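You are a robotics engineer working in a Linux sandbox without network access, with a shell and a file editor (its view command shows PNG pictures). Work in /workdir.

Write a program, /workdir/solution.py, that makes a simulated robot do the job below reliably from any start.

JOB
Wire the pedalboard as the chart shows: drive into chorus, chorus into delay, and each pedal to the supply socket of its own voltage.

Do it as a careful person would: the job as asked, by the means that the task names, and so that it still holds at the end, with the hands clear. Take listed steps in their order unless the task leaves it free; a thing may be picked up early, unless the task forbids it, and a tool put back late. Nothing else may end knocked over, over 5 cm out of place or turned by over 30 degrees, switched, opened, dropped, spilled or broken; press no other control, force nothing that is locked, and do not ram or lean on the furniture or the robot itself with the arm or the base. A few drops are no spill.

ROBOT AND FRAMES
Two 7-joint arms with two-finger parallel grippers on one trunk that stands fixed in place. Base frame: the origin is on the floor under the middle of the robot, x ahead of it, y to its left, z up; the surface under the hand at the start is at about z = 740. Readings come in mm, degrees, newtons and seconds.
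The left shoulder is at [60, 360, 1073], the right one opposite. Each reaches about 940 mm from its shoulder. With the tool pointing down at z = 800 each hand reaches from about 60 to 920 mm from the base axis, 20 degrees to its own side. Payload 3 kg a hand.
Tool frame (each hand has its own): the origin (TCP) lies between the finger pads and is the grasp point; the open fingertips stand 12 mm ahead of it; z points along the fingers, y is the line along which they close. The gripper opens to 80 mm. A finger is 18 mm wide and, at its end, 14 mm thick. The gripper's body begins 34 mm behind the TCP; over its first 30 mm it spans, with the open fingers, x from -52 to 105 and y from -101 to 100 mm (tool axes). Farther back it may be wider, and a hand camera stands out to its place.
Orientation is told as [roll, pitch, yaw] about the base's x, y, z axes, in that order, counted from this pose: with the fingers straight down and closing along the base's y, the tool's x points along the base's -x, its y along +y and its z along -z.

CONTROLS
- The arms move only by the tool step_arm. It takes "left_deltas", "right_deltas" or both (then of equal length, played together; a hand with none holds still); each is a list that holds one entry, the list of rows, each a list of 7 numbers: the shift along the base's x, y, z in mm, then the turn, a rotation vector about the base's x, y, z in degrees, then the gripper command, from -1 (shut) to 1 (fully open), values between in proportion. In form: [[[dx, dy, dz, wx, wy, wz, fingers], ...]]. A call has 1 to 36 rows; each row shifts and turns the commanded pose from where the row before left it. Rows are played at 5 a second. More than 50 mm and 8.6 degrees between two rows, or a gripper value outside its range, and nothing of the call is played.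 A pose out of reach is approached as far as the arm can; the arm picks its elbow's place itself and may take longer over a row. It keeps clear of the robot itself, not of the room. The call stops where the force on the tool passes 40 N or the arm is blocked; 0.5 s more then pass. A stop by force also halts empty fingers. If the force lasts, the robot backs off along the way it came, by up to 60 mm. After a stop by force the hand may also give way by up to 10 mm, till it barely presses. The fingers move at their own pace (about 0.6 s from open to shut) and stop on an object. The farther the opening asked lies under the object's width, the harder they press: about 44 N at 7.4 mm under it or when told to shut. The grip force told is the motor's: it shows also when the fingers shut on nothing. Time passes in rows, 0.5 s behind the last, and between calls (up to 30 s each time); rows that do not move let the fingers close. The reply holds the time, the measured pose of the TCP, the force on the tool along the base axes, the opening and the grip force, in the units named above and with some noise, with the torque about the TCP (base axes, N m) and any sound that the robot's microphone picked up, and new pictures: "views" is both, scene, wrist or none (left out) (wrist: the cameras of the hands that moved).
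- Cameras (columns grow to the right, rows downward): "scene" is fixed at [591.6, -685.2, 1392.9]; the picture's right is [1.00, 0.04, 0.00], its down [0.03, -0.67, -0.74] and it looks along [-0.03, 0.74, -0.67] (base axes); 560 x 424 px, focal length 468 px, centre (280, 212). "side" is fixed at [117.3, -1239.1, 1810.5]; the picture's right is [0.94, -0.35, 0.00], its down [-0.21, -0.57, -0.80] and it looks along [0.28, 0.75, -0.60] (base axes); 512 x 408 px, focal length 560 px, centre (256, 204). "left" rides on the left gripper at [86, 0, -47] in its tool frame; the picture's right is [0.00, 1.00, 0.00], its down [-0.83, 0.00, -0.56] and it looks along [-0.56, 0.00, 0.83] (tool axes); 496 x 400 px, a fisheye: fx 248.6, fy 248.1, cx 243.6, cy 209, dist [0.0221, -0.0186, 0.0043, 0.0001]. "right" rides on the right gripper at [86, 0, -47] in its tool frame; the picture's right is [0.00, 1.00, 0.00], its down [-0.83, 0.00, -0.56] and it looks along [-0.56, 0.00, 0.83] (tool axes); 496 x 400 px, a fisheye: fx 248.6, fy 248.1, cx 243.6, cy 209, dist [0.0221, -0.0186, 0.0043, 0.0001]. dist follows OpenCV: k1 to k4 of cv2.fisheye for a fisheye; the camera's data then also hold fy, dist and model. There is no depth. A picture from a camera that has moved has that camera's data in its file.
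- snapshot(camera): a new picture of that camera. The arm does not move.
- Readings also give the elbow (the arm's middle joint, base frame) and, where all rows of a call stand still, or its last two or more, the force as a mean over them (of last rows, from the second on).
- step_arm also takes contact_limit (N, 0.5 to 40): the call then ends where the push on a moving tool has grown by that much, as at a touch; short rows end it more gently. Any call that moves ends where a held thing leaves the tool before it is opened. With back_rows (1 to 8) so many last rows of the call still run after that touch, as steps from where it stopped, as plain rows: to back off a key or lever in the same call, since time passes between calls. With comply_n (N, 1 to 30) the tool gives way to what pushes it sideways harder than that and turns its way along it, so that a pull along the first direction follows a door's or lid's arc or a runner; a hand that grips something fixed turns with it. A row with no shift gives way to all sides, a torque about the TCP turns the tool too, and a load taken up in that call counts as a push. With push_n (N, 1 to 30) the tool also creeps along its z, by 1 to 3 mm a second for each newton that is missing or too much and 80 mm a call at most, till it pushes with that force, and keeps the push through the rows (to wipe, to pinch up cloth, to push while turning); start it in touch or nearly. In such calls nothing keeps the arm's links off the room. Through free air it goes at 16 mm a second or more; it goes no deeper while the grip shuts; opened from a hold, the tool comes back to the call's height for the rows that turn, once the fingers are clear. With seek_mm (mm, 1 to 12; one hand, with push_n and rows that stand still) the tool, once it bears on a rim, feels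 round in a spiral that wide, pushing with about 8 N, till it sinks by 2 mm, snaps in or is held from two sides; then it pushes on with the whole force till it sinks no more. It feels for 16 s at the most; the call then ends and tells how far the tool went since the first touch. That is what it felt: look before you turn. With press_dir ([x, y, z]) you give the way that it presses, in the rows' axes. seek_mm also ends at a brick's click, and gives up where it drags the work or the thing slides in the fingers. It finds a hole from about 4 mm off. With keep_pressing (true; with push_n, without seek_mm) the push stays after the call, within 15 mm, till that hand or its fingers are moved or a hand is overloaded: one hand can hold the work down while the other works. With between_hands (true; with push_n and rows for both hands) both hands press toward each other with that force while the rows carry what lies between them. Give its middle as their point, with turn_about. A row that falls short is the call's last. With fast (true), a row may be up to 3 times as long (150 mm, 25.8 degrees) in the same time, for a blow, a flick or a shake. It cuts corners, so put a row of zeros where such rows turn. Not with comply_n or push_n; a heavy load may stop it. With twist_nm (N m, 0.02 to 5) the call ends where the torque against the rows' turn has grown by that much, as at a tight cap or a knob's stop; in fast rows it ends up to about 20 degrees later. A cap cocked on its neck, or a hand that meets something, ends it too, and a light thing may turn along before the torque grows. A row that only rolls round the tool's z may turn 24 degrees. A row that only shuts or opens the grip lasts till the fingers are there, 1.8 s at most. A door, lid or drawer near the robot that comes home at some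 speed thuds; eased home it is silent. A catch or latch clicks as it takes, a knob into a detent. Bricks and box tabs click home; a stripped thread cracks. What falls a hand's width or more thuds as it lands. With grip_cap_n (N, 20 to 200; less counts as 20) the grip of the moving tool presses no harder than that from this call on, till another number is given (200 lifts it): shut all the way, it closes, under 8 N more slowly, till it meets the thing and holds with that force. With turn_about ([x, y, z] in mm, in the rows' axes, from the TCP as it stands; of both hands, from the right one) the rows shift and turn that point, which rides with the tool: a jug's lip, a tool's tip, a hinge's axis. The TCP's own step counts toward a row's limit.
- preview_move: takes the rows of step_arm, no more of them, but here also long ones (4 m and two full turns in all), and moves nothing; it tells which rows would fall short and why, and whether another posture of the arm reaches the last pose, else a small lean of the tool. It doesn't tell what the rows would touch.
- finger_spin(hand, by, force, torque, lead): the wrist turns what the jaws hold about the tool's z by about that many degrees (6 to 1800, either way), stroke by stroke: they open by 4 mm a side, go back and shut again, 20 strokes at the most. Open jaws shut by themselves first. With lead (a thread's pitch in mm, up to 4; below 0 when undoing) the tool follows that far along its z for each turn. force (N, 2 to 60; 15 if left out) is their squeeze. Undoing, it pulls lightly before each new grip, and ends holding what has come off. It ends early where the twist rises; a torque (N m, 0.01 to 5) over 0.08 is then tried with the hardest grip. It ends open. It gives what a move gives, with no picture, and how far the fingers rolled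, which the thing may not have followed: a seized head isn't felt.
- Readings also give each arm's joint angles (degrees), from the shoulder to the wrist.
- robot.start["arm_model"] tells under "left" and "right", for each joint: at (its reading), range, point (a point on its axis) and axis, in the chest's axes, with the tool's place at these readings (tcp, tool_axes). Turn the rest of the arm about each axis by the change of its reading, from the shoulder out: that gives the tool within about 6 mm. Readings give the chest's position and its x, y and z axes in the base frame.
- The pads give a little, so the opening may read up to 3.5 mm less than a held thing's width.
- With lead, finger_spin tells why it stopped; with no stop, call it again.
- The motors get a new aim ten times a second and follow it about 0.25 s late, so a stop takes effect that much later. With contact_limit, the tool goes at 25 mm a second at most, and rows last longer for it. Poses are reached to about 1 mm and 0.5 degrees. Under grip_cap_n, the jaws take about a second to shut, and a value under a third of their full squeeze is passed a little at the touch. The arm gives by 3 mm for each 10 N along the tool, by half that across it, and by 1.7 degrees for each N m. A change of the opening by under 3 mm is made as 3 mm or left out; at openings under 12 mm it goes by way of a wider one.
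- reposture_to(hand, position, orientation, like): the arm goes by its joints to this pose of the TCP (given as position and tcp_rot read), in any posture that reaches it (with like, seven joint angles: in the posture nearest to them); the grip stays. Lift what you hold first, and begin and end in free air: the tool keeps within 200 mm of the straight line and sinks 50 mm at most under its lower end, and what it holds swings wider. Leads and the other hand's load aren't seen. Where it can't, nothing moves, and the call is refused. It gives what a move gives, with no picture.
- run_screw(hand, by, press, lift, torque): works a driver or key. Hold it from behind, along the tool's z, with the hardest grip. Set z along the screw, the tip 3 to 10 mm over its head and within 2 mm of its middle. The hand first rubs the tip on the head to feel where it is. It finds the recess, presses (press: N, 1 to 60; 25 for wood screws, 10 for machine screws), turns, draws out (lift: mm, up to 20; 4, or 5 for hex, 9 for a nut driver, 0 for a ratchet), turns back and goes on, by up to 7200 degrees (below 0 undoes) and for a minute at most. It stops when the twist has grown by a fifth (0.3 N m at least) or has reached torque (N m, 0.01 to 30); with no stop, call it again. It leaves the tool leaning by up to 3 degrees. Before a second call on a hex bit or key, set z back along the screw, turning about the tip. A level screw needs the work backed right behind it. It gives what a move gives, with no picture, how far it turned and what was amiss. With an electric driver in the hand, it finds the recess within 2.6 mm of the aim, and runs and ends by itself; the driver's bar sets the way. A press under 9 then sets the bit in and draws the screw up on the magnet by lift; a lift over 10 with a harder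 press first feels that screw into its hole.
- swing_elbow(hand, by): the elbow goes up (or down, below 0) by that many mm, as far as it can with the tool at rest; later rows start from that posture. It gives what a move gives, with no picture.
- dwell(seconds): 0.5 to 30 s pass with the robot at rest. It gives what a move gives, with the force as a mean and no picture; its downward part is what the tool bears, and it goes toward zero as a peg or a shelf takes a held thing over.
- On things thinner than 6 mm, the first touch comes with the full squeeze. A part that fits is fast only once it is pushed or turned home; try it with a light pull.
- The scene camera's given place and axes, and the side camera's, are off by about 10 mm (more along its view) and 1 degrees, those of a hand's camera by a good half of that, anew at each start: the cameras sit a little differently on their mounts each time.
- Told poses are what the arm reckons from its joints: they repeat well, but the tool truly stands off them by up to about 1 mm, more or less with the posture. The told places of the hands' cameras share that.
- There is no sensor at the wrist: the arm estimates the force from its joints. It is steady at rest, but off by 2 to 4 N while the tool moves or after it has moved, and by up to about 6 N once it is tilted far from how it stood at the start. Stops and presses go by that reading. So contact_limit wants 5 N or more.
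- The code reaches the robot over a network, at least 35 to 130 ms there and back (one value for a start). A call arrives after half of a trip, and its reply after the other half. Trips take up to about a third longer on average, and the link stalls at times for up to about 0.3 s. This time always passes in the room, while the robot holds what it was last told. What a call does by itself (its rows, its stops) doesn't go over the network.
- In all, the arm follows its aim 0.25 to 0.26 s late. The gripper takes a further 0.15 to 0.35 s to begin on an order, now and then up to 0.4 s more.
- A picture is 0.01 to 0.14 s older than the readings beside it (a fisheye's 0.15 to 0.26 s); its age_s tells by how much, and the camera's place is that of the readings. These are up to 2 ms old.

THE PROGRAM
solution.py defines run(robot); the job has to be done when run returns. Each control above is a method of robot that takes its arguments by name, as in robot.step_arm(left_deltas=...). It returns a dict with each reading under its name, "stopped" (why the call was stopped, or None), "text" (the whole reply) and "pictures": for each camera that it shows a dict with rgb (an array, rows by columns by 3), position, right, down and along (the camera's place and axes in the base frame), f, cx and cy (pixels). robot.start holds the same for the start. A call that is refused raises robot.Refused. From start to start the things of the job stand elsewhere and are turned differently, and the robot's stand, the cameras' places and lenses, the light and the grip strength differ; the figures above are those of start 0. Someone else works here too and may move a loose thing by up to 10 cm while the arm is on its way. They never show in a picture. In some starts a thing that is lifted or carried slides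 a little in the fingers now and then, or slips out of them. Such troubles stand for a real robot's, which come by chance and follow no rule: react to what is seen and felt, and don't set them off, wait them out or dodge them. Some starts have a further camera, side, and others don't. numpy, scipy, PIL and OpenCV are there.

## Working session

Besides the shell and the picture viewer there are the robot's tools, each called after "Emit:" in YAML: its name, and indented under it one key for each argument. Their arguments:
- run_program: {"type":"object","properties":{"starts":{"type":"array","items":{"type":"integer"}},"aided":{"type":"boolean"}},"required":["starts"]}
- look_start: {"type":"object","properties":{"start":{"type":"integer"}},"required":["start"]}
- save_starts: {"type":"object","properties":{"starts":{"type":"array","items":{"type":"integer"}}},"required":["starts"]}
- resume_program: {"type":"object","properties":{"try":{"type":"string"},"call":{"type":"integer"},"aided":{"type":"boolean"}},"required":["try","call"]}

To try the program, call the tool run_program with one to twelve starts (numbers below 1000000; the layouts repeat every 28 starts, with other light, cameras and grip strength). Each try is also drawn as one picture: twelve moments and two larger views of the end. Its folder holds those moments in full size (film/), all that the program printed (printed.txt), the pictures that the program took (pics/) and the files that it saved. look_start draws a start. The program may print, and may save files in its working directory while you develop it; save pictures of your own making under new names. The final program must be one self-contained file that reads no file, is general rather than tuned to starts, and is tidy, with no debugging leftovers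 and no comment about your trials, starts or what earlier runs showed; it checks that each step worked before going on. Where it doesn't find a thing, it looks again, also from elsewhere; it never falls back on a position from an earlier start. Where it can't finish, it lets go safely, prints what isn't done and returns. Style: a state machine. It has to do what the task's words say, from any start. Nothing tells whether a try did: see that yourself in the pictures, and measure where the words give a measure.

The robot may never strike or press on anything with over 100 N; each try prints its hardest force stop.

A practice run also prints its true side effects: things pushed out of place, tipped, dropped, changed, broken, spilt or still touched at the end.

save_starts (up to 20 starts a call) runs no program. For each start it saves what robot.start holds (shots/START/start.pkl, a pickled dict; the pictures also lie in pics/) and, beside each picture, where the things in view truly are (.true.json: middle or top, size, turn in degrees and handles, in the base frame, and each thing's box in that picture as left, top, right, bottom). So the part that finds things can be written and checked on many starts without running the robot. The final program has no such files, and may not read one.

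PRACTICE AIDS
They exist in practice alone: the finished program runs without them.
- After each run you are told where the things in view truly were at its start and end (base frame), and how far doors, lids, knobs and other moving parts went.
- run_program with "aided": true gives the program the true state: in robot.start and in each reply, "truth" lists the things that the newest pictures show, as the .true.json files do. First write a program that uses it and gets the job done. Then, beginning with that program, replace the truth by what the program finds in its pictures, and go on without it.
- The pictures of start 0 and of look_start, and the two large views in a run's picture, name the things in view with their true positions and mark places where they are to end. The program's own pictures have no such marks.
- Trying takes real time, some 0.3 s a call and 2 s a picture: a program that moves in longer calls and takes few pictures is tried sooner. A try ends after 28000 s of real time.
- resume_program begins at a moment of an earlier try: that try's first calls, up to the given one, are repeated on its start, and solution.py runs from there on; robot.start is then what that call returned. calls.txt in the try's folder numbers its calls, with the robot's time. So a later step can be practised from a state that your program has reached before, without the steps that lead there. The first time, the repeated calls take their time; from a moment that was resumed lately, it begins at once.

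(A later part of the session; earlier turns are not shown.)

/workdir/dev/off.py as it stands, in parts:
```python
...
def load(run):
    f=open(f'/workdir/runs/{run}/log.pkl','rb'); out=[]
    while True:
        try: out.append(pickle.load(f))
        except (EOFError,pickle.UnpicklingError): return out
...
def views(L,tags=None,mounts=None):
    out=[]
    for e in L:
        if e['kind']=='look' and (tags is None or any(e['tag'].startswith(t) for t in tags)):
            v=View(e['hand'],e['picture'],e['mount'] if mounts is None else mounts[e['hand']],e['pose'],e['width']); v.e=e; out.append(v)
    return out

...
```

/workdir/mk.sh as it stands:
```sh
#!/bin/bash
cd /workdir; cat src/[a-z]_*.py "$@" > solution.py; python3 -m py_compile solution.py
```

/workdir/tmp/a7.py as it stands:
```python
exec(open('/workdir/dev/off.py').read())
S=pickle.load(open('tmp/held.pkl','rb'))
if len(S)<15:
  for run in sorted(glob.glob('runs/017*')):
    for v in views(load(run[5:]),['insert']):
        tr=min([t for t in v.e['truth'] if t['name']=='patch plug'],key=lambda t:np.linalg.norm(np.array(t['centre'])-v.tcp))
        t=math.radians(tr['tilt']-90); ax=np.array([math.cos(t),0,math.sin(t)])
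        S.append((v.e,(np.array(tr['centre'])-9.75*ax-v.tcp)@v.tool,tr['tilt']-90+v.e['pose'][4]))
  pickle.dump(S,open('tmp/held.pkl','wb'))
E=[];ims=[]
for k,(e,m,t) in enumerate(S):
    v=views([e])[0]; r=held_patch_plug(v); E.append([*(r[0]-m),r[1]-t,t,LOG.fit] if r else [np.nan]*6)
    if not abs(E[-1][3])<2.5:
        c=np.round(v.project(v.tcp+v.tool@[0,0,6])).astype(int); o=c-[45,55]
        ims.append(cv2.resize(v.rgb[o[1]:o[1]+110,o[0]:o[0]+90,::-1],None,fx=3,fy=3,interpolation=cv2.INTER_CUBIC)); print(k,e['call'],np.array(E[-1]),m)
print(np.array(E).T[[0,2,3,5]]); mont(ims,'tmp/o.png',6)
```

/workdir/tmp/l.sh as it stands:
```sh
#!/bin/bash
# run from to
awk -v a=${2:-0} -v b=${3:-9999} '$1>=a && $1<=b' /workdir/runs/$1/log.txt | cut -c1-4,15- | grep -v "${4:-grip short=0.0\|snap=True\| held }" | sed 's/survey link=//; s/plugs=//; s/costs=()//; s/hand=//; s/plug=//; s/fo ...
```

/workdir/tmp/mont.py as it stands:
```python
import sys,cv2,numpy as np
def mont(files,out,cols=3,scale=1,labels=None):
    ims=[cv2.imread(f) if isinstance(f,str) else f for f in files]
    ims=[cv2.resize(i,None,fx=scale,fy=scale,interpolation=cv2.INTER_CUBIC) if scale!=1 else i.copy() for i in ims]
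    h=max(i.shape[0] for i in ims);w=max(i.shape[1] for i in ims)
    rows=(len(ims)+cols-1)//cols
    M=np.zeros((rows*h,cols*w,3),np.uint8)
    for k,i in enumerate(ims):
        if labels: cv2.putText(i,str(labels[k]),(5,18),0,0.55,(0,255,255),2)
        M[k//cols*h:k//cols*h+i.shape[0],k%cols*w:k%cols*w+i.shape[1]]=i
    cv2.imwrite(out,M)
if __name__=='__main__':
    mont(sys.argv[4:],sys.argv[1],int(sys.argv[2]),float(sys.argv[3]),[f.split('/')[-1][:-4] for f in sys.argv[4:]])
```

View /workdir/tmp/o.png

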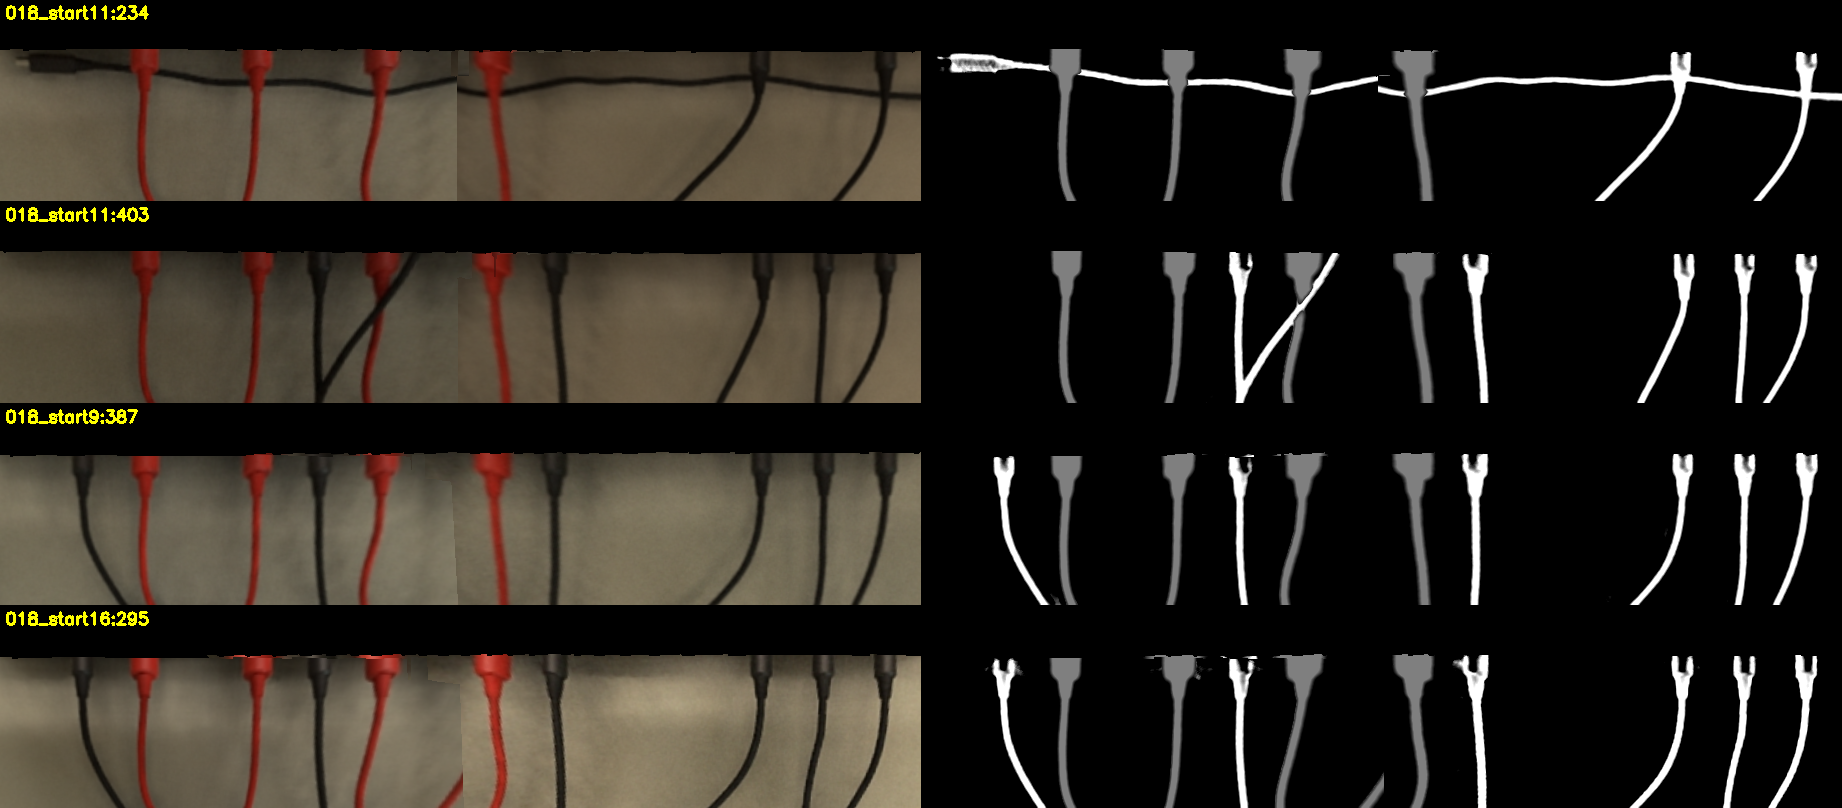

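```bash
cd /workdir && tmp/l.sh 018_start11 115 203 "xxx" | cut -c1-120; python3 - <<'E'
exec(open('dev/off.py').read())
L=load('018_start11')
for e in L:
    if e['kind']=='look' and 130<=e['call']<=204 and e['hand']=='left':
        print(e['call'],[np.round(t['centre']).astype(int).tolist() for t in e['truth'] if t['name']=='power plug' and (t['centre'][2]>750 or t['centre'][1]>150)])
    if e['kind']=='move' and 130<=e['call']<=204 and e['reading'].get('heard'): print(e['call'],e['tag'],e['reading']['heard'])
E
```

```text
123 power n=7 (552,315@79:0.99 449,-165@-102:0.94 512,-250@-96:0.97 575,235@76:0.95 650,-268@-92:0.97) exp=[433.6 11. ]
125 PLAN left 552,315@79:0.99 g=(-2.5 0 0) yaw=78.6 to=(drive 1) cost=2.7
127 close (553,316@78:0.98)
130 grip short=0 crowded=False dz=1
135 seek off=[ 2.4 -0.8 0.4 0.1 1.6 -0. ] snap=True w=9.6
143 power n=7 () costs=(34.2 36.3 38.7) exp=[ 320.5 -108.1]
149 power n=9 (296,-12@-97:0.89) costs=(-5.2 19.3 36.3) exp=[ 320.5 -108.1]
151 PLAN left 296,-12@-97:0.89 g=(-2.5 -12 -10) yaw=-109.3 to=(supply 0) cost=7.8
153 close (296,-13@-98:0.95)
156 grip short=0 crowded=False dz=-0.1
160 seek off=[ 1.5 -0.8 -1.4 0.4 1. -0. ] snap=True w=9.8
169 repost left a=(39.8 17.6 -42 115.7 11.6 69.8 -8.4) b=(4.2 13.3 -4.1 115.8 0.9 69 -0.4)
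169 power n=11 (650,-268@-92:0.99 670,223@87:0.94 511,-250@-97:0.97 574,235@78:0.93) exp=[ 320.5 -108.1]
171 PLAN right 511,-250@-97:0.97 g=(-2.5 12 0) yaw=-85.1 to=(supply 2) cost=5
173 close (512,-250@-98:1.00)
176 grip short=0 crowded=False dz=-0.3
181 seek off=[ 0.5 -0.7 -1.6 0.1 1.2 0.5] snap=True w=9.8
190 power n=8 (596,201@58:0.93) costs=(-9.5 17.5 26.9) exp=[320.7 108.9]
196 power n=8 (596,201@58:0.93) costs=(-9.5 17.5 26.9) exp=[320.7 108.9]
202 power n=7 (595,198@57:0.88) costs=(17.6 43.3 50.3) exp=[320.7 108.9]
135 insert snap
139 [[667, 200, 776], [670, 222, 746], [575, 236, 746]]
142 [[667, 200, 776], [670, 222, 746], [575, 236, 746]]
145 [[667, 200, 776], [670, 222, 746], [575, 236, 746]]
148 [[667, 200, 776], [670, 222, 746], [575, 236, 746]]
153 [[667, 200, 776], [670, 222, 746], [575, 236, 746]]
160 insert snap
164 [[667, 200, 776], [667, -139, 776], [670, 222, 746], [575, 236, 746]]
167 [[667, 200, 776], [667, -139, 776], [670, 222, 746], [575, 236, 746]]
181 insert snap
185 [[667, 200, 776], [667, -139, 776], [670, 222, 746], [595, 199, 746], [667, -201, 776]]
188 [[667, 200, 776], [667, -139, 776], [670, 222, 746], [595, 199, 746], [667, -201, 776]]
192 [[667, 200, 776], [667, -139, 776], [670, 222, 746], [595, 199, 746], [667, -201, 776]]
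195 [[667, 200, 776], [667, -139, 776], [670, 222, 746], [595, 199, 746], [667, -201, 776]]
198 [[667, 200, 776], [667, -139, 776], [670, 222, 746], [595, 199, 746], [667, -201, 776]]
201 [[667, 200, 776], [667, -139, 776], [670, 222, 746], [595, 199, 746], [667, -201, 776]]
```

```bash
cd /workdir && python3 - <<'E'
exec(open('dev/off.py').read())
for e in load('018_start11'):
    if e['kind']=='move' and 176<=e['call']<=180:
        h=list(e['paths'])[0]; r=e['reading']; print(e['call'],e['tag'],round(r['time_s'],1),h,r[h+'_position'],r[h+'_contact_force'])
E
cat > solution.py <<'E'
import cv2
def run(robot):
    for k in range(2):
        r=robot.snapshot(camera="scene"); cv2.imwrite('s%d.png'%k,r['pictures']['scene']['rgb'][...,::-1])
        r=robot.snapshot(camera="right"); cv2.imwrite('r%d.png'%k,r['pictures']['right']['rgb'][...,::-1])
        robot.dwell(seconds=8)
E
```

```text
176 grip 314.2 right [513.4, -249.7, 752.7] [1.2, -0.3, -0.5]
177 grip 316.2 right [513.4, -249.7, 752.6] [1.2, -0.3, -0.6]
178 carry 321.3 right [365.9, 30.4, 1259.4] [1.6, -1.0, -1.5]
179 carry 327.3 right [642.9, -201.8, 820.9] [0.9, -0.6, -0.9]
180 insert 329.1 right [650.4, -202.1, 782.6] [0.2, 0.0, -0.1]
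```

Emit:
resume_program:
  try: "018_start11"
  call: 178

```text
start 11: the program ran to its end; ended at 339 s after 6 calls; force stops 1, the hardest at 40 N; side effects: pb power2 b is still touched; picture: runs/020_start11/film.png
truly, at the start (base frame, mm): patch lead middle [635.0, 225.0, 743.0]; patch plug middle [622.0, 350.0, 747.0], turned -174.0 degrees; patch plug middle [650.0, 99.0, 747.0], turned 6.0 degrees; patch lead middle [614.0, -189.0, 743.0]; patch plug middle [625.0, -64.0, 747.0], turned 176.0 degrees; patch plug middle [606.0, -315.0, 747.0], turned -4.0 degrees; power lead middle [501.0, 75.0, 742.0]; power plug middle [553.0, 316.0, 745.0], turned 168.0 degrees; power plug middle [450.0, -165.0, 745.0], turned 168.0 degrees; power lead middle [660.0, -24.0, 742.0]; power plug middle [670.0, 222.0, 745.0], turned 178.0 degrees; power plug middle [649.0, -269.0, 745.0], turned 178.0 degrees; power lead middle [544.0, -7.0, 742.0]; power plug middle [575.0, 236.0, 745.0], turned 172.0 degrees; power plug middle [512.0, -251.0, 745.0], turned 172.0 degrees; thumb wheel middle [516.0, -456.0, 758.0], turned -90.0 degrees
truly, at the end (base frame, mm): patch lead middle [603.0, 141.0, 766.0]; patch plug middle [677.0, 169.0, 776.0], turned 90.0 degrees; patch plug middle [677.0, 113.0, 776.0], turned 87.0 degrees; patch lead middle [602.0, 23.0, 767.0]; patch plug middle [677.0, -5.0, 776.0], turned 91.0 degrees; patch plug middle [677.0, 51.0, 776.0], turned 89.0 degrees; power lead middle [574.0, 35.0, 754.0]; power plug middle [667.0, 200.0, 776.0], turned 90.0 degrees; power plug middle [667.0, -139.0, 776.0], turned -92.0 degrees; power lead middle [660.0, -24.0, 742.0]; power plug middle [670.0, 222.0, 746.0], turned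 177.0 degrees; power plug middle [649.0, -269.0, 746.0], turned 177.0 degrees; power lead middle [317.0, 68.0, 1045.0]; power plug middle [312.0, 68.0, 799.0], turned -36.0 degrees; power plug middle [367.0, 30.0, 1253.0], turned -149.0 degrees
```

```bash
cd /workdir && ./mk.sh; python3 - <<'E'
exec(open('dev/off.py').read())
ims=[];lab=[]
for run in sorted(glob.glob('runs/018*')):
  L=load(run[5:])
  for e in L:
    if e['kind']=='move' and e['stopped'] and 'sank' not in e['stopped'] and e['tag'] not in('grip',): print(run[9:],e['call'],e['tag'],list(e['options']),e['stopped'][17:110])
S=pickle.load(open('tmp/held.pkl','rb'))
if len(S)<40:
  for run in sorted(glob.glob('runs/018*')):
    for v in views(load(run[5:]),['insert']):
        tr=min([t for t in v.e['truth'] if t['name']=='patch plug'],key=lambda t:np.linalg.norm(np.array(t['centre'])-v.tcp))
        t=math.radians(tr['tilt']-90); ax=np.array([math.cos(t),0,math.sin(t)])
        S.append((v.e,(np.array(tr['centre'])-9.75*ax-v.tcp)@v.tool,tr['tilt']-90+v.e['pose'][4]))
  pickle.dump(S,open('tmp/held.pkl','wb'))
E
python3 tmp/a7.py | head -20 | grep -v "^\[\[\| \["; grep -h -B1 "sits badly" runs/018*/log.txt | grep held | cut -c15-; for s in 9 10; do tmp/l.sh 018_start$s | grep -B2 "!!" | grep -v '!!\|^--' | cut -c1-70; done; tmp/l.sh 018_start16 | grep snap
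```

```text
start11 360 carry []  (right hand): the held thing left the tool; the commanded pose is now the measured one
start11 467 rake ['contact_limit']  (left hand): the force on the tool changed by as much as was asked; the commanded pose now l
start16 241 insert ['contact_limit'] (right hand): the force on the tool changed by as much as was asked; the commanded pose now l
start16 246 insert ['contact_limit'] (right hand): the force on the tool changed by as much as was asked; the commanded pose now l
start16 251 set_down ['contact_limit'] (right hand): the force on the tool changed by as much as was asked; the commanded pose now l
start2 162 set_down ['contact_limit'] (right hand): the force on the tool changed by as much as was asked; the commanded pose now l
start24 63 set_down ['contact_limit'] (right hand): the force on the tool changed by as much as was asked; the commanded pose now l
start24 430 unplug ['contact_limit'] (right hand): the force on the tool changed by as much as was asked; the commanded pose now l
start4 133 set_down ['contact_limit'] (right hand): the force on the tool changed by as much as was asked; the commanded pose now l
start5 91 set_down ['contact_limit'] (left hand): the force on the tool changed by as much as was asked; the commanded pose now li
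start7 80 set_down ['contact_limit'] (right hand): the force on the tool changed by as much as was asked; the commanded pose now l
   -1.3 -10.5   0.1   1.3   2.2  -2.5   0.8   0.4  -0.4  -0.9   0.5  -2.3   0.8   0.2  -0.4   0.9  -2.7  -1.2  -0.2   0.9  -1.3   1.7  -2.3  -7.1  -4.2   0.2   0.   -3.8  -9.5  -2.3  -5.6  -0.5
held guess=([-0.4  0.   8. ] -10) measured=([ 2.4 -0.  10.1] -28.2) fit=-26.8
held guess=([-12.7  -0.   12.1] 7.0) measured=([-8.9 -0.  10.9] 14.0) fit=-26.2
held guess=([-0.8 -0.   6.9] -10) measured=([-0.4 -0.   9.9] -26.8) fit=-31.7
held guess=([-2.7 -0.   9.3] -10) measured=([-7.9  0.  14.1] -26.2) fit=-25.7
194 PLAN right 634,-128@-60:0.70 g=(-2.5 -12 0) yaw=-71.6 to=(supply 0
196 close ()
204 PLAN right 631,-124@-64:0.71 g=(-2.5 -12 0) yaw=-76.1 to=(supply 0
206 close ()
214 PLAN right 634,-127@-59:0.71 g=(-2.5 -12 0) yaw=-71.5 to=(supply 0
216 close ()
168 PLAN left 326,-74@-109:0.81 g=(-2.5 0 -10) yaw=-108.5 to=(supply 0
170 close ()
185 PLAN left 354,-25@-111:0.87 g=(-2.5 0 -10) yaw=-110.8 to=(supply 0
187 close ()
196 PLAN left 326,-74@-110:0.81 g=(-2.5 0 -10) yaw=-110.2 to=(supply 0
198 close ()
219 PLAN left 360,-66@-73:0.80 g=(-2.5 12 -10) yaw=-61.2 to=(supply 0)
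221 close ()
242 PLAN left 360,-65@-73:0.82 g=(-2.5 12 -10) yaw=-60.9 to=(supply 0)
244 close ()
240 seek off=[-3.5 0.3 -1.5 -0.8 2.3 -1.6] snap=False w=9.4
242 push off=[-3. 0.4 -1.5 -0.9 2.3 -1.6] snap=False w=9.4
245 seek off=[-3.2 0.4 -1.1 -0.8 2.2 -1.3] snap=False w=9.4
247 push off=[-0.3 0.2 -1.3 -0.9 2.3 -1.3] snap=False w=9.4
```

View /workdir/tmp/o.png

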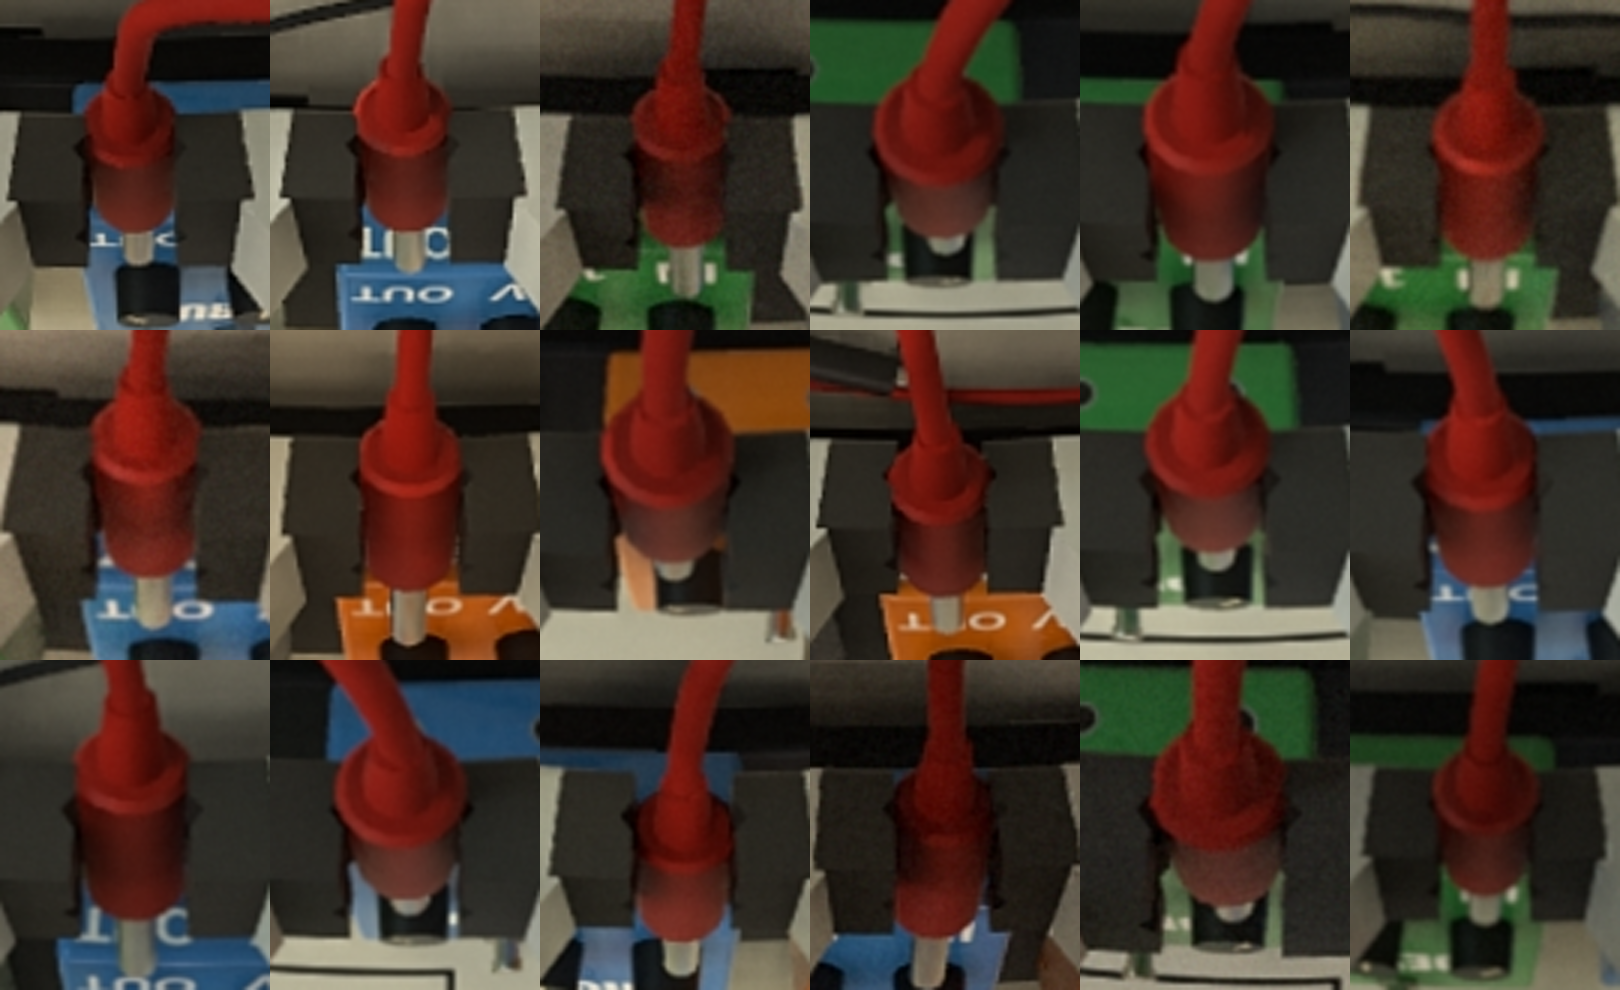

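```bash
cd /workdir && ls && wc -l src/* && cat mk.sh && cat src/a_base.py
```

```text
__pycache__
dev
mk.sh
old
pics
runs
shots
solution.py
src
start0
tmp
  111 src/a_base.py
  214 src/b_board.py
  316 src/c_table.py
   32 src/d_held.py
  162 src/e_rig.py
   86 src/f_survey.py
  307 src/g_plan.py
  380 src/h_job.py
   49 src/z_dev.py
 1657 total
#!/bin/bash
cd /workdir; cat src/[a-z]_*.py "$@" > solution.py; python3 -m py_compile solution.py
"""Wires the pedalboard: two patch leads between the pedals, one power lead per pedal to the supply.

Units are mm, degrees and newtons; positions are in the robot's base frame.
"""
import enum
import functools
import itertools
import math
from dataclasses import dataclass, replace

import cv2
import numpy as np
from scipy import ndimage
from scipy.optimize import least_squares, minimize
from scipy.spatial.transform import Rotation

HANDS = ("left", "right")
SIDE = {"left": 1.0, "right": -1.0}
UP = np.array([0.0, 0.0, 1.0])
TABLE_Z = 740.0
FINGERTIP = 12.0                       # the fingertips stand this far ahead of the TCP
CAMERA_IN_TOOL = np.array([86.0, 0.0, -47.0])
FINGER_SHAPE = ((9, (0, 14), (-10, 12)), (11, (3, 27), (-34, -8)))      # half x, y outward from the pad, z
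HAND_SHAPE = (((-20, 20), (-102, 102), (-90, -34)), ((65, 106), (-22, 22), (-90, -45)),
              ((-53, -28), (-22, 22), (-90, -47)))                      # body, camera and connector, in tool axes


class Trouble(Exception):
    """A step went wrong in a way that the job has to react to."""


def unit(degrees):
    """The level unit vector with this heading."""
    return np.array([math.cos(math.radians(degrees)), math.sin(math.radians(degrees)), 0.0])


def wrap(degrees):
    return (degrees + 180.0) % 360.0 - 180.0


def by_cost(entry):
    return entry[0]


def lattice(*axes):
    return np.array(list(itertools.product(*axes)), float)


def tool_axes(roll=0.0, pitch=0.0, yaw=0.0):
    """The tool's axes, as columns, for an orientation as the robot tells it."""
    return Rotation.from_euler("xyz", [roll, pitch, yaw], degrees=True).as_matrix() @ np.diag([-1.0, 1.0, -1.0])


# ---------------------------------------------------------------- cameras

class View:
    """A picture from a hand camera. `mount` corrects the camera's told place: a shift and a turn in its own axes."""

    def __init__(self, hand, picture, mount, tool_pose, opening):
        self.hand, self.opening = hand, opening
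        self.picture = picture  #DEV
        self.tcp, self.tool = tool_pose[:3], tool_axes(*tool_pose[3:])
        self.rgb = np.ascontiguousarray(picture["rgb"])
        u, _, vt = np.linalg.svd(np.stack([picture["right"], picture["down"], picture["along"]], axis=1))
        self.told_axes = u @ vt
        self.told_position = np.array(picture["position"], float)
        self.focal = np.array([picture["f"], picture.get("fy", picture["f"])])
        self.centre = np.array([picture["cx"], picture["cy"]])
        self.dist = np.array(picture.get("dist", np.zeros(4)), float)
        self.set_mount(mount)

    def set_mount(self, mount):
        self.position = self.told_position + self.told_axes @ mount[:3]
        self.axes = self.told_axes @ Rotation.from_rotvec(mount[3:], degrees=True).as_matrix()

    def _stretch(self, angle):
        k, a2 = self.dist, angle * angle
        return 1 + a2 * (k[0] + a2 * (k[1] + a2 * (k[2] + a2 * k[3])))

    def project(self, points):
        local = (np.asarray(points, float) - self.position) @ self.axes
        radius = np.hypot(local[..., 0], local[..., 1]) + 1e-9
        angle = np.arctan2(radius, local[..., 2])
        return local[..., :2] * (angle * self._stretch(angle) / radius)[..., None] * self.focal + self.centre

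    def rays(self, pixels):
        flat = (np.asarray(pixels, float) - self.centre) / self.focal
        radius = np.hypot(flat[..., 0], flat[..., 1]) + 1e-12
        angle = radius
        for _ in range(6):
            angle = radius / self._stretch(angle)
        local = np.concatenate([flat * (np.sin(angle) / radius)[..., None], np.cos(angle)[..., None]], axis=-1)
        return local @ self.axes.T

    def resample(self, points, image=None):
        """The picture, or an image of its size, as it falls on a grid of points."""
        pixels = self.project(points).astype(np.float32)
        return cv2.remap(self.rgb if image is None else image, pixels[..., 0], pixels[..., 1], cv2.INTER_LINEAR)


def plane_grid(origin, row_step, column_step, rows, columns):
    return (np.asarray(origin, float) + np.arange(rows)[:, None, None] * np.asarray(row_step, float)
            + np.arange(columns)[None, :, None] * np.asarray(column_step, float))


def peaks(score, radius, least):
    """Rows and columns of the local maxima that reach `least`, the best first."""
    top = cv2.dilate(score, np.ones((2 * radius + 1, 2 * radius + 1), np.uint8))
    found = np.argwhere((score >= top) & (score >= least))
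    return found[np.argsort(-score[found[:, 0], found[:, 1]])]
```

```bash
cd /workdir && cat src/h_job.py
```

```text
# ---------------------------------------------------------------- the job

# Camera stands over the table, as distance in front of the boxes, height, pitch and shifts along them.
SURVEY_STANDS = ((165, 290, 18, (-115, 115)), (270, 290, 25, (-60, 170)), (110, 250, 5, (-170, 60)))
MOST_ROUNDS = 60                       # of looking at the table and acting
MOST_RAKINGS = 5                       # before the first plug is seated
MOST_TROUBLES = 14                     # without a further plug seated


class State(enum.Enum):
    FIND_BOARD = enum.auto()
    SURVEY = enum.auto()
    RAKE = enum.auto()
    APPROACH = enum.auto()
    GRIP = enum.auto()
    CARRY = enum.auto()
    INSERT = enum.auto()
    RELEASE = enum.auto()
    SET_DOWN = enum.auto()
    UNPLUG = enum.auto()
    RECOVER = enum.auto()
    CHECK_SOCKETS = enum.auto()
    FINISH = enum.auto()
    DONE = enum.auto()


class Job:
    """The state machine. Each state is a method of the same name that returns the next state or raises Trouble."""

    def __init__(self, robot):
        self.rig = Rig(robot)
        self.board, self.links = None, []
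        self.seated = set()                # sockets that hold their plug
        self.planner = self.plan = None
        self.held = None                   # the held plug's middle in tool axes, and the pitch that makes it level
        self.untouched = []                # the plugs as they lay before the present lead was hoisted
        self.expected = None               # where that lead's loose plug should lie
        self.setbacks = []                 # places where a grasp came to nothing
        self.rounds = self.troubles = self.rakings = 0

    def run(self):
        state = State.FIND_BOARD
        while state is not State.DONE:
            LOG.tag = state.name.lower()  #DEV
            try:
                state = getattr(self, state.name.lower())()
            except (Trouble, self.rig.robot.Refused) as trouble:
                print(f"{state.name}: {trouble}")
                LOG.say("TROUBLE", what=str(trouble)[:150])  #DEV
                self.troubles += 1
                state = State.FINISH if self.troubles > MOST_TROUBLES + 3 else State.RECOVER

    # ---- helpers

    def parking(self, hand):
        return pose([440, (self.board.origin[1] if self.board else 0) + SIDE[hand] * 450, 1080])

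    def holds(self):
        return self.held is not None and self.rig.width(self.plan.hand) > self.plan.grasp.thickness - 4.5

    def carry_along(self, waypoints, stride=30.0, rest=1):
        self.rig.travel({self.plan.hand: waypoints}, stride, rest)
        if not self.holds():
            raise Trouble("the plug has left the fingers")

    def descend(self, target, by_feel=14.0):
        """Lowers the hand to a pose, the last part by feel. Returns how far above it the hand was stopped."""
        rig, hand = self.rig, self.plan.hand
        rig.travel({hand: [shifted(target, by_feel * UP)]}, stride=25)
        if not rig.move({hand: [target]}, stride=2, rest=2, contact_limit=6):
            return 0.0
        rig.travel({hand: [shifted(rig.pose(hand), 0.6 * UP)]})
        return rig.aim[hand][2] - target[2]

    def shut_on_plug(self):
        rig, hand, grasp = self.rig, self.plan.hand, self.plan.grasp
        kind = grasp.plug.kind
        rig.set_fingers(hand, 0.0)
        if not grasp.thickness - 4.5 < rig.width(hand) < kind.diameter + 0.5:
            raise Trouble(f"the fingers shut to {rig.width(hand)} mm, which isn't the plug")
        here = rig.pose(hand)
        middle = np.array([*grasp.plug.centre, TABLE_Z + grasp.raised + kind.diameter / 2])
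        self.held = ((middle - here[:3]) @ tool_axes(*here[3:]) * [1, 0, 1], grasp.pitch)

    def open_link(self):
        """The link to work on: one that is begun, else the next in the order of the task."""
        unfinished = [link for link in self.links if not self.seated.issuperset(link[1:])]
        return max(unfinished, key=lambda link: len(self.seated.intersection(link[1:])), default=None)

    def adopt(self, plans):
        """Takes the first of these plans that the arm can follow while the other one is parked."""
        for plan in itertools.islice(plans, 8):
            idle = HANDS[1 - HANDS.index(plan.hand)]
            if np.abs(self.rig.aim[idle] - self.parking(idle)).max() > 5:
                self.rig.travel({idle: [self.parking(idle)]})
            if self.rig.reaches(plan.hand, [at_height(plan.start, CLEAR_Z + 50), plan.start, *plan.way]):
                self.plan = plan
                LOG.plan(self)  #DEV
                return True
        return False

    def look_over_table(self, out, height, pitch, shifts):
        rig, board, views = self.rig, self.board, []
        for shift in shifts[::-1] if self.plan and self.plan.hand == "right" else shifts:
            views += rig.look_from({hand: camera_pose(board.place(out, board.middle() + shift + SIDE[hand] * 230,
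                                                                  TABLE_Z + height), board.yaw, pitch) for hand in HANDS})
        for hand in HANDS:
            rig.straighten_elbow(hand)
        return views

    def suspicion(self, plug):
        """What speaks against a plug being the loose end of the lead that is half plugged in."""
        unmoved = any(np.linalg.norm(plug.centre - old.centre) < 10 and abs(wrap(plug.heading - old.heading)) < 20
                      for old in self.untouched)
        return 15 * unmoved + (0 if self.expected is None else min(np.linalg.norm(plug.centre - self.expected) / 25, 10))

    # ---- states

    def find_board(self):
        rig = self.rig
        pedals = search_pedals(rig)
        if pedals is None:
            raise Trouble("the pedals aren't in sight")
        board, views = first_board(rig, pedals)
        if board is None:
            raise Trouble("the sockets aren't in sight")
        views += calibration_views(rig, board)
        board, rig.mounts, _ = calibrate(views, board, rig.mounts)
        LOG.note("board", board=vars(board), mounts=rig.mounts, err=_)  #DEV
        self.links = read_wiring(views, board)
        self.board = board
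        return State.SURVEY

    def survey(self):
        """Looks over the table, from further stands if need be, and plans the next move."""
        rig, board, link = self.rig, self.board, self.open_link()
        self.rounds += 1
        if self.rounds > MOST_ROUNDS or self.troubles > MOST_TROUBLES:
            return State.FINISH
        if LOG.enough():  #DEV
            return State.FINISH  #DEV
        if rig.heard("pop") or link is None:
            return State.CHECK_SOCKETS
        kind, views = link[0], []
        loose = {sort: sum(other[0] is sort and not self.seated.intersection(other[1:]) for other in self.links)
                 for sort in (PATCH, POWER)}
        corners = np.array([board.place(out, board.middle() + side * WORK_WIDTH, 0)[:2]
                            for out in (-125, 430) for side in (-1, 1)])
        rig.opening = {hand: 80.0 for hand in HANDS}
        for stand in SURVEY_STANDS:
            views += self.look_over_table(*stand)
            table = Map(views, board, self.seated, corners.min(axis=0), corners.max(axis=0), 1.0, 5.0)
            self.planner = planner = Planner(rig, board, table, link, self.seated, self.setbacks)
            tangle = Tangle(table, kind)
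            leads = tangle.explain(loose[kind])[1]
            if not self.seated and self.rakings < MOST_RAKINGS:
                hemmed = [lead for lead in leads + Tangle(table, POWER).explain(loose[POWER])[1] if hemmed_in(board, lead)]
                if self.adopt(planner.rakings(hemmed)):
                    LOG.survey(self, link, loose[kind], tangle.plugs, [p for lead in hemmed for p in lead.plugs])  #DEV
                    return State.RAKE
            if planner.anchor:
                heel = board.socket(*planner.anchor) - (kind.body + kind.relief) * board.inward
                wanted = list(filter(None, [tangle.tethered_plug(heel, loose[kind], self.suspicion)]))
            else:
                wanted = self.untouched = [plug for lead in leads for plug in lead.plugs]
            LOG.survey(self, link, loose[kind], tangle.plugs, wanted)  #DEV
            if self.adopt(planner.plans(wanted)):
                return State.APPROACH
        if planner.anchor and self.adopt(planner.regrips(planner.anchor, 0.0, lay_out=True)):
            self.untouched = tangle.plugs
            self.setbacks.append(self.plan.landing)
            return State.UNPLUG
        if not planner.anchor and self.adopt(planner.rakings(leads)):
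            return State.RAKE
        raise Trouble(f"no {kind.name} lead is to be had")

    def rake(self):
        """Draws a lead that can't be taken where it lies out into the open with the shut fingers."""
        rig, plan = self.rig, self.plan
        self.rakings += 1
        self.setbacks.append(plan.start[:2])
        rig.opening[plan.hand] = 1.0
        rig.travel({plan.hand: [at_height(plan.start, CLEAR_Z + 50), at_height(plan.start, CLEAR_Z)]}, rest=4)
        short = self.descend(plan.start, by_feel=30)
        LOG.say("rake", short=short, w=rig.width(plan.hand))  #DEV
        if short < PATCH.diameter + 1:
            rig.move({plan.hand: [shifted(plan.way[0], short * UP)]}, stride=5, contact_limit=12)
        rig.travel({plan.hand: [at_height(rig.aim[plan.hand], CLEAR_Z)]}, stride=20)
        return State.SURVEY

    def approach(self):
        """Goes over the chosen plug and places it exactly, in case it has been moved or was misjudged."""
        rig, plan, grasp = self.rig, self.plan, self.plan.grasp
        plug, above = grasp.plug, at_height(plan.start, CLEAR_Z)
        above[4] = min(above[4], 15)
        self.setbacks.append(above[:2])
        rig.travel({plan.hand: [at_height(above, CLEAR_Z + 50), above]}, rest=4)
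        view = rig.look(plan.hand)
        table = Map([view], self.board, self.seated, plug.centre - 75, plug.centre + 75, 0.5, plug.kind.diameter / 2)
        found = [without_parallax(seen, view) for seen in find_plugs(table, plug.kind, margin=1.2, least=0.72)]
        found = [seen for seen in found if np.linalg.norm(seen.centre - plug.centre) < 14]
        LOG.close(self, found)  #DEV
        found = [seen for seen in found
                 if seen.score > found[0].score - 0.05 and abs(wrap(seen.heading - plug.heading)) < 25]
        if not found:
            raise Trouble("the plug isn't where it was seen")
        grasp.plug = found[0]
        if clearance(self.board, self.seated, grasp.pose(), grasp.opening) < 3:
            raise Trouble("the plug lies too near the board for this grasp")
        grasp.crowded = grasp.underfoot(table, table.covered) > 0.02
        return State.GRIP

    def grip(self):
        """Shuts the fingers just above the table, or just above any cable that lies beside the plug."""
        rig, plan, grasp = self.rig, self.plan, self.plan.grasp
        spare = POWER.gauge + 0.4 if grasp.crowded and abs(grasp.pitch) <= 10 else 1.0
        target = shifted(grasp.pose(plan.start[5]), spare * UP)
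        rig.opening[plan.hand] = grasp.opening
        rig.travel({plan.hand: [at_height(target, CLEAR_Z - 5)]})
        short = self.descend(target)
        LOG.say("grip", short=short, crowded=grasp.crowded, dz=rig.pose(plan.hand)[2] - target[2])  #DEV
        if spare + short > grasp.plug.kind.diameter / 2 + 3:
            raise Trouble("the fingers came down on something beside the plug")
        self.shut_on_plug()
        return State.CARRY

    def unplug(self):
        """Takes a plug that is in a socket and draws it out."""
        rig, plan, grasp = self.rig, self.plan, self.plan.grasp
        target = plan.start
        rig.opening[plan.hand] = grasp.plug.kind.diameter + 8
        rig.travel({plan.hand: [at_height(target, CLEAR_Z + 50), at_height(target, CARRY_Z)]}, rest=3)
        if self.descend(target) > 4:
            raise Trouble("the fingers came down on something beside the socket")
        self.seated.discard(plan.socket)
        self.shut_on_plug()
        self.carry_along([shifted(target, -(grasp.plug.kind.pin + 14) * self.board.inward)], stride=4, rest=3)
        rig.heard("pop")
        return State.INSERT if plan.landing is None else State.CARRY

    def carry(self):
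        plan = self.plan
        way = self.planner.withdrawal(self.rig.aim[plan.hand])
        if plan.socket is None:
            self.carry_along(way)
            return State.SET_DOWN
        if plan.landing is None:
            self.carry_along(way + plan.way, rest=4)
        else:
            self.carry_along(way + plan.way[:1], stride=35, rest=4)
            self.expected = plan.landing
            self.carry_along(plan.way[1:], rest=4)
        return State.INSERT

    def home_pose(self):
        """The pose at which the held plug is seated."""
        middle, pitch = self.held
        place = self.board.socket(*self.plan.socket) - self.plan.grasp.plug.kind.body / 2 * self.board.inward
        return pose(place - tool_axes(0, pitch, self.board.yaw) @ middle, self.board.yaw, pitch)

    def insert(self):
        """Feels the pin into its socket and pushes until the plug snaps home."""
        rig, hand, inward = self.rig, self.plan.hand, self.board.inward
        kind = self.plan.grasp.plug.kind
        for search in (5, 8):
            if kind is PATCH:
                measured = held_patch_plug(rig.look(hand))
                LOG.say("held", guess=self.held, measured=measured, fit=LOG.fit)  #DEV
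                self.held = measured or self.held
            if not (-22 < self.held[1] < 10 and self.held[0][0] < 3.5):
                raise Trouble("the plug sits badly in the fingers")
            home = self.home_pose()
            ready = shifted(home, -(kind.pin + 6) * inward)
            self.carry_along([at_height(ready, rig.aim[hand][2]), ready], stride=12)
            rig.heard("snap")
            rig.move({hand: []}, rest=4, push_n=20, seek_mm=search, press_dir=inward.tolist())
            seated, short = rig.heard("snap"), (home - rig.pose(hand))[:3] @ inward
            LOG.say("seek", off=rig.pose(hand) - home, snap=seated, w=rig.width(hand))  #DEV
            if not seated and self.holds() and short < kind.pin - 5:
                self.push_home(home)
                seated, short = rig.heard("snap"), (home - rig.pose(hand))[:3] @ inward
                LOG.say("push", off=rig.pose(hand) - home, snap=seated, w=rig.width(hand))  #DEV
            if seated and short < 7:
                return State.RELEASE
            back = shifted(rig.pose(hand), (short - kind.pin - 12) * inward)
            self.carry_along([back, at_height(back, CARRY_Z)], stride=8, rest=4)
            rig.heard("pop")
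        raise Trouble(f"the {kind.name} plug didn't go home")

    def push_home(self, home):
        """With the pin's tip in the socket, brings the plug into line and pushes it in."""
        rig, hand, inward = self.rig, self.plan.hand, self.board.inward
        here = rig.pose(hand)
        short = (home - here)[:3] @ inward
        if short > 20:
            straight = shifted(home, -short * inward)
            straight[4] = here[4] - math.degrees((here[2] - home[2]) / (short + 18))
            rig.move({hand: [straight]}, stride=2)
            here = straight
        rig.move({hand: [shifted(here, (short + 9) * inward)]}, stride=3, contact_limit=28)
        rig.move({hand: [shifted(rig.pose(hand), -0.5 * inward)]})

    def release(self):
        rig, plan = self.rig, self.plan
        self.seated.add(plan.socket)
        self.held = None
        if not plan.grasp.raised:
            self.troubles, self.setbacks = 0, []
        rig.set_fingers(plan.hand, plan.grasp.plug.kind.diameter + 6)
        rig.travel({plan.hand: [at_height(shifted(rig.aim[plan.hand], -3 * self.board.inward), CLEAR_Z)]}, stride=15)
        return State.SURVEY

    def set_down(self):
        rig, plan = self.rig, self.plan
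        self.carry_along(plan.way[:1])
        self.descend(shifted(plan.way[1], 2 * UP))
        self.held, self.expected = None, plan.way[1][:2]
        rig.set_fingers(plan.hand, plan.grasp.opening)
        rig.travel({plan.hand: [at_height(rig.aim[plan.hand], CLEAR_Z)]}, stride=25)
        return State.SURVEY

    def recover(self):
        """Lays down what is still held, or else brings empty hands up out of the way."""
        rig, plan = self.rig, self.plan
        if self.holds() and plan.socket is not None:
            plan.socket = None
            target = self.planner.resting_place(plan.hand, plan.grasp, rig.aim[plan.hand])
            if target is not None:
                plan.way = [at_height(target, CARRY_Z), target]
                return State.SET_DOWN
        self.held = None
        for hand in HANDS:
            if rig.opening[hand] == 0:
                rig.set_fingers(hand, rig.width(hand) + 8)
                self.expected = rig.pose(hand)[:2]
            if rig.aim[hand][2] < CLEAR_Z:
                rig.move({hand: [at_height(rig.aim[hand], CLEAR_Z + 10)]}, stride=20)
        return State.SURVEY if self.board else State.FIND_BOARD

    def check_sockets(self):
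        """Looks at all seated plugs from above. One that stands out is put in again, one that is gone is fetched."""
        rig, board = self.rig, self.board
        rig.opening = {hand: 80.0 for hand in HANDS}
        views = rig.look_from({hand: camera_pose(board.place(90, board.middle() + SIDE[hand] * 155, TABLE_Z + 200),
                                                 board.yaw) for hand in HANDS})
        corners = np.array([board.place(out, board.middle() + left, 0)[:2] for out in (-10, 90) for left in (-260, 260)])
        level = Map(views, board, (), corners.min(axis=0), corners.max(axis=0), 0.5, board.origin[2] - TABLE_Z)
        gaps = {(link, socket): seat_gap(level, board, link[0], socket)
                for link in self.links for socket in link[1:] if socket in self.seated}
        LOG.say("gaps", gaps=list(gaps.values()))  #DEV
        for (_, socket), gap in gaps.items():
            if gap is None:
                self.seated.discard(socket)
                self.untouched, self.expected = [], None
        for (link, socket), gap in gaps.items():
            if gap is not None and gap > 3.5:
                self.planner = Planner(rig, board, level, link, self.seated - {socket}, [])
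                if self.adopt(self.planner.regrips(socket, gap, lay_out=False)):
                    return State.UNPLUG
        return State.SURVEY if self.open_link() else State.FINISH

    def finish(self):
        rig = self.rig
        rig.opening = {hand: 80.0 for hand in HANDS}
        rig.move({hand: [at_height(rig.aim[hand], max(rig.aim[hand][2], CLEAR_Z + 50)), self.parking(hand)]
                  for hand in HANDS})
        undone = [f"{a[0]} to {b[0]}" for _, a, b in self.links if not self.seated.issuperset((a, b))]
        if not self.links:
            print("Not done: the board wasn't found, so nothing is wired.")
        else:
            print("Not done: " + ", ".join(undone) + "." if undone else "The pedalboard is wired.")
        return State.DONE


def run(robot):
    robot = LOG.wrap(robot)  #DEV
    Job(robot).run()
    LOG.end()  #DEV
```

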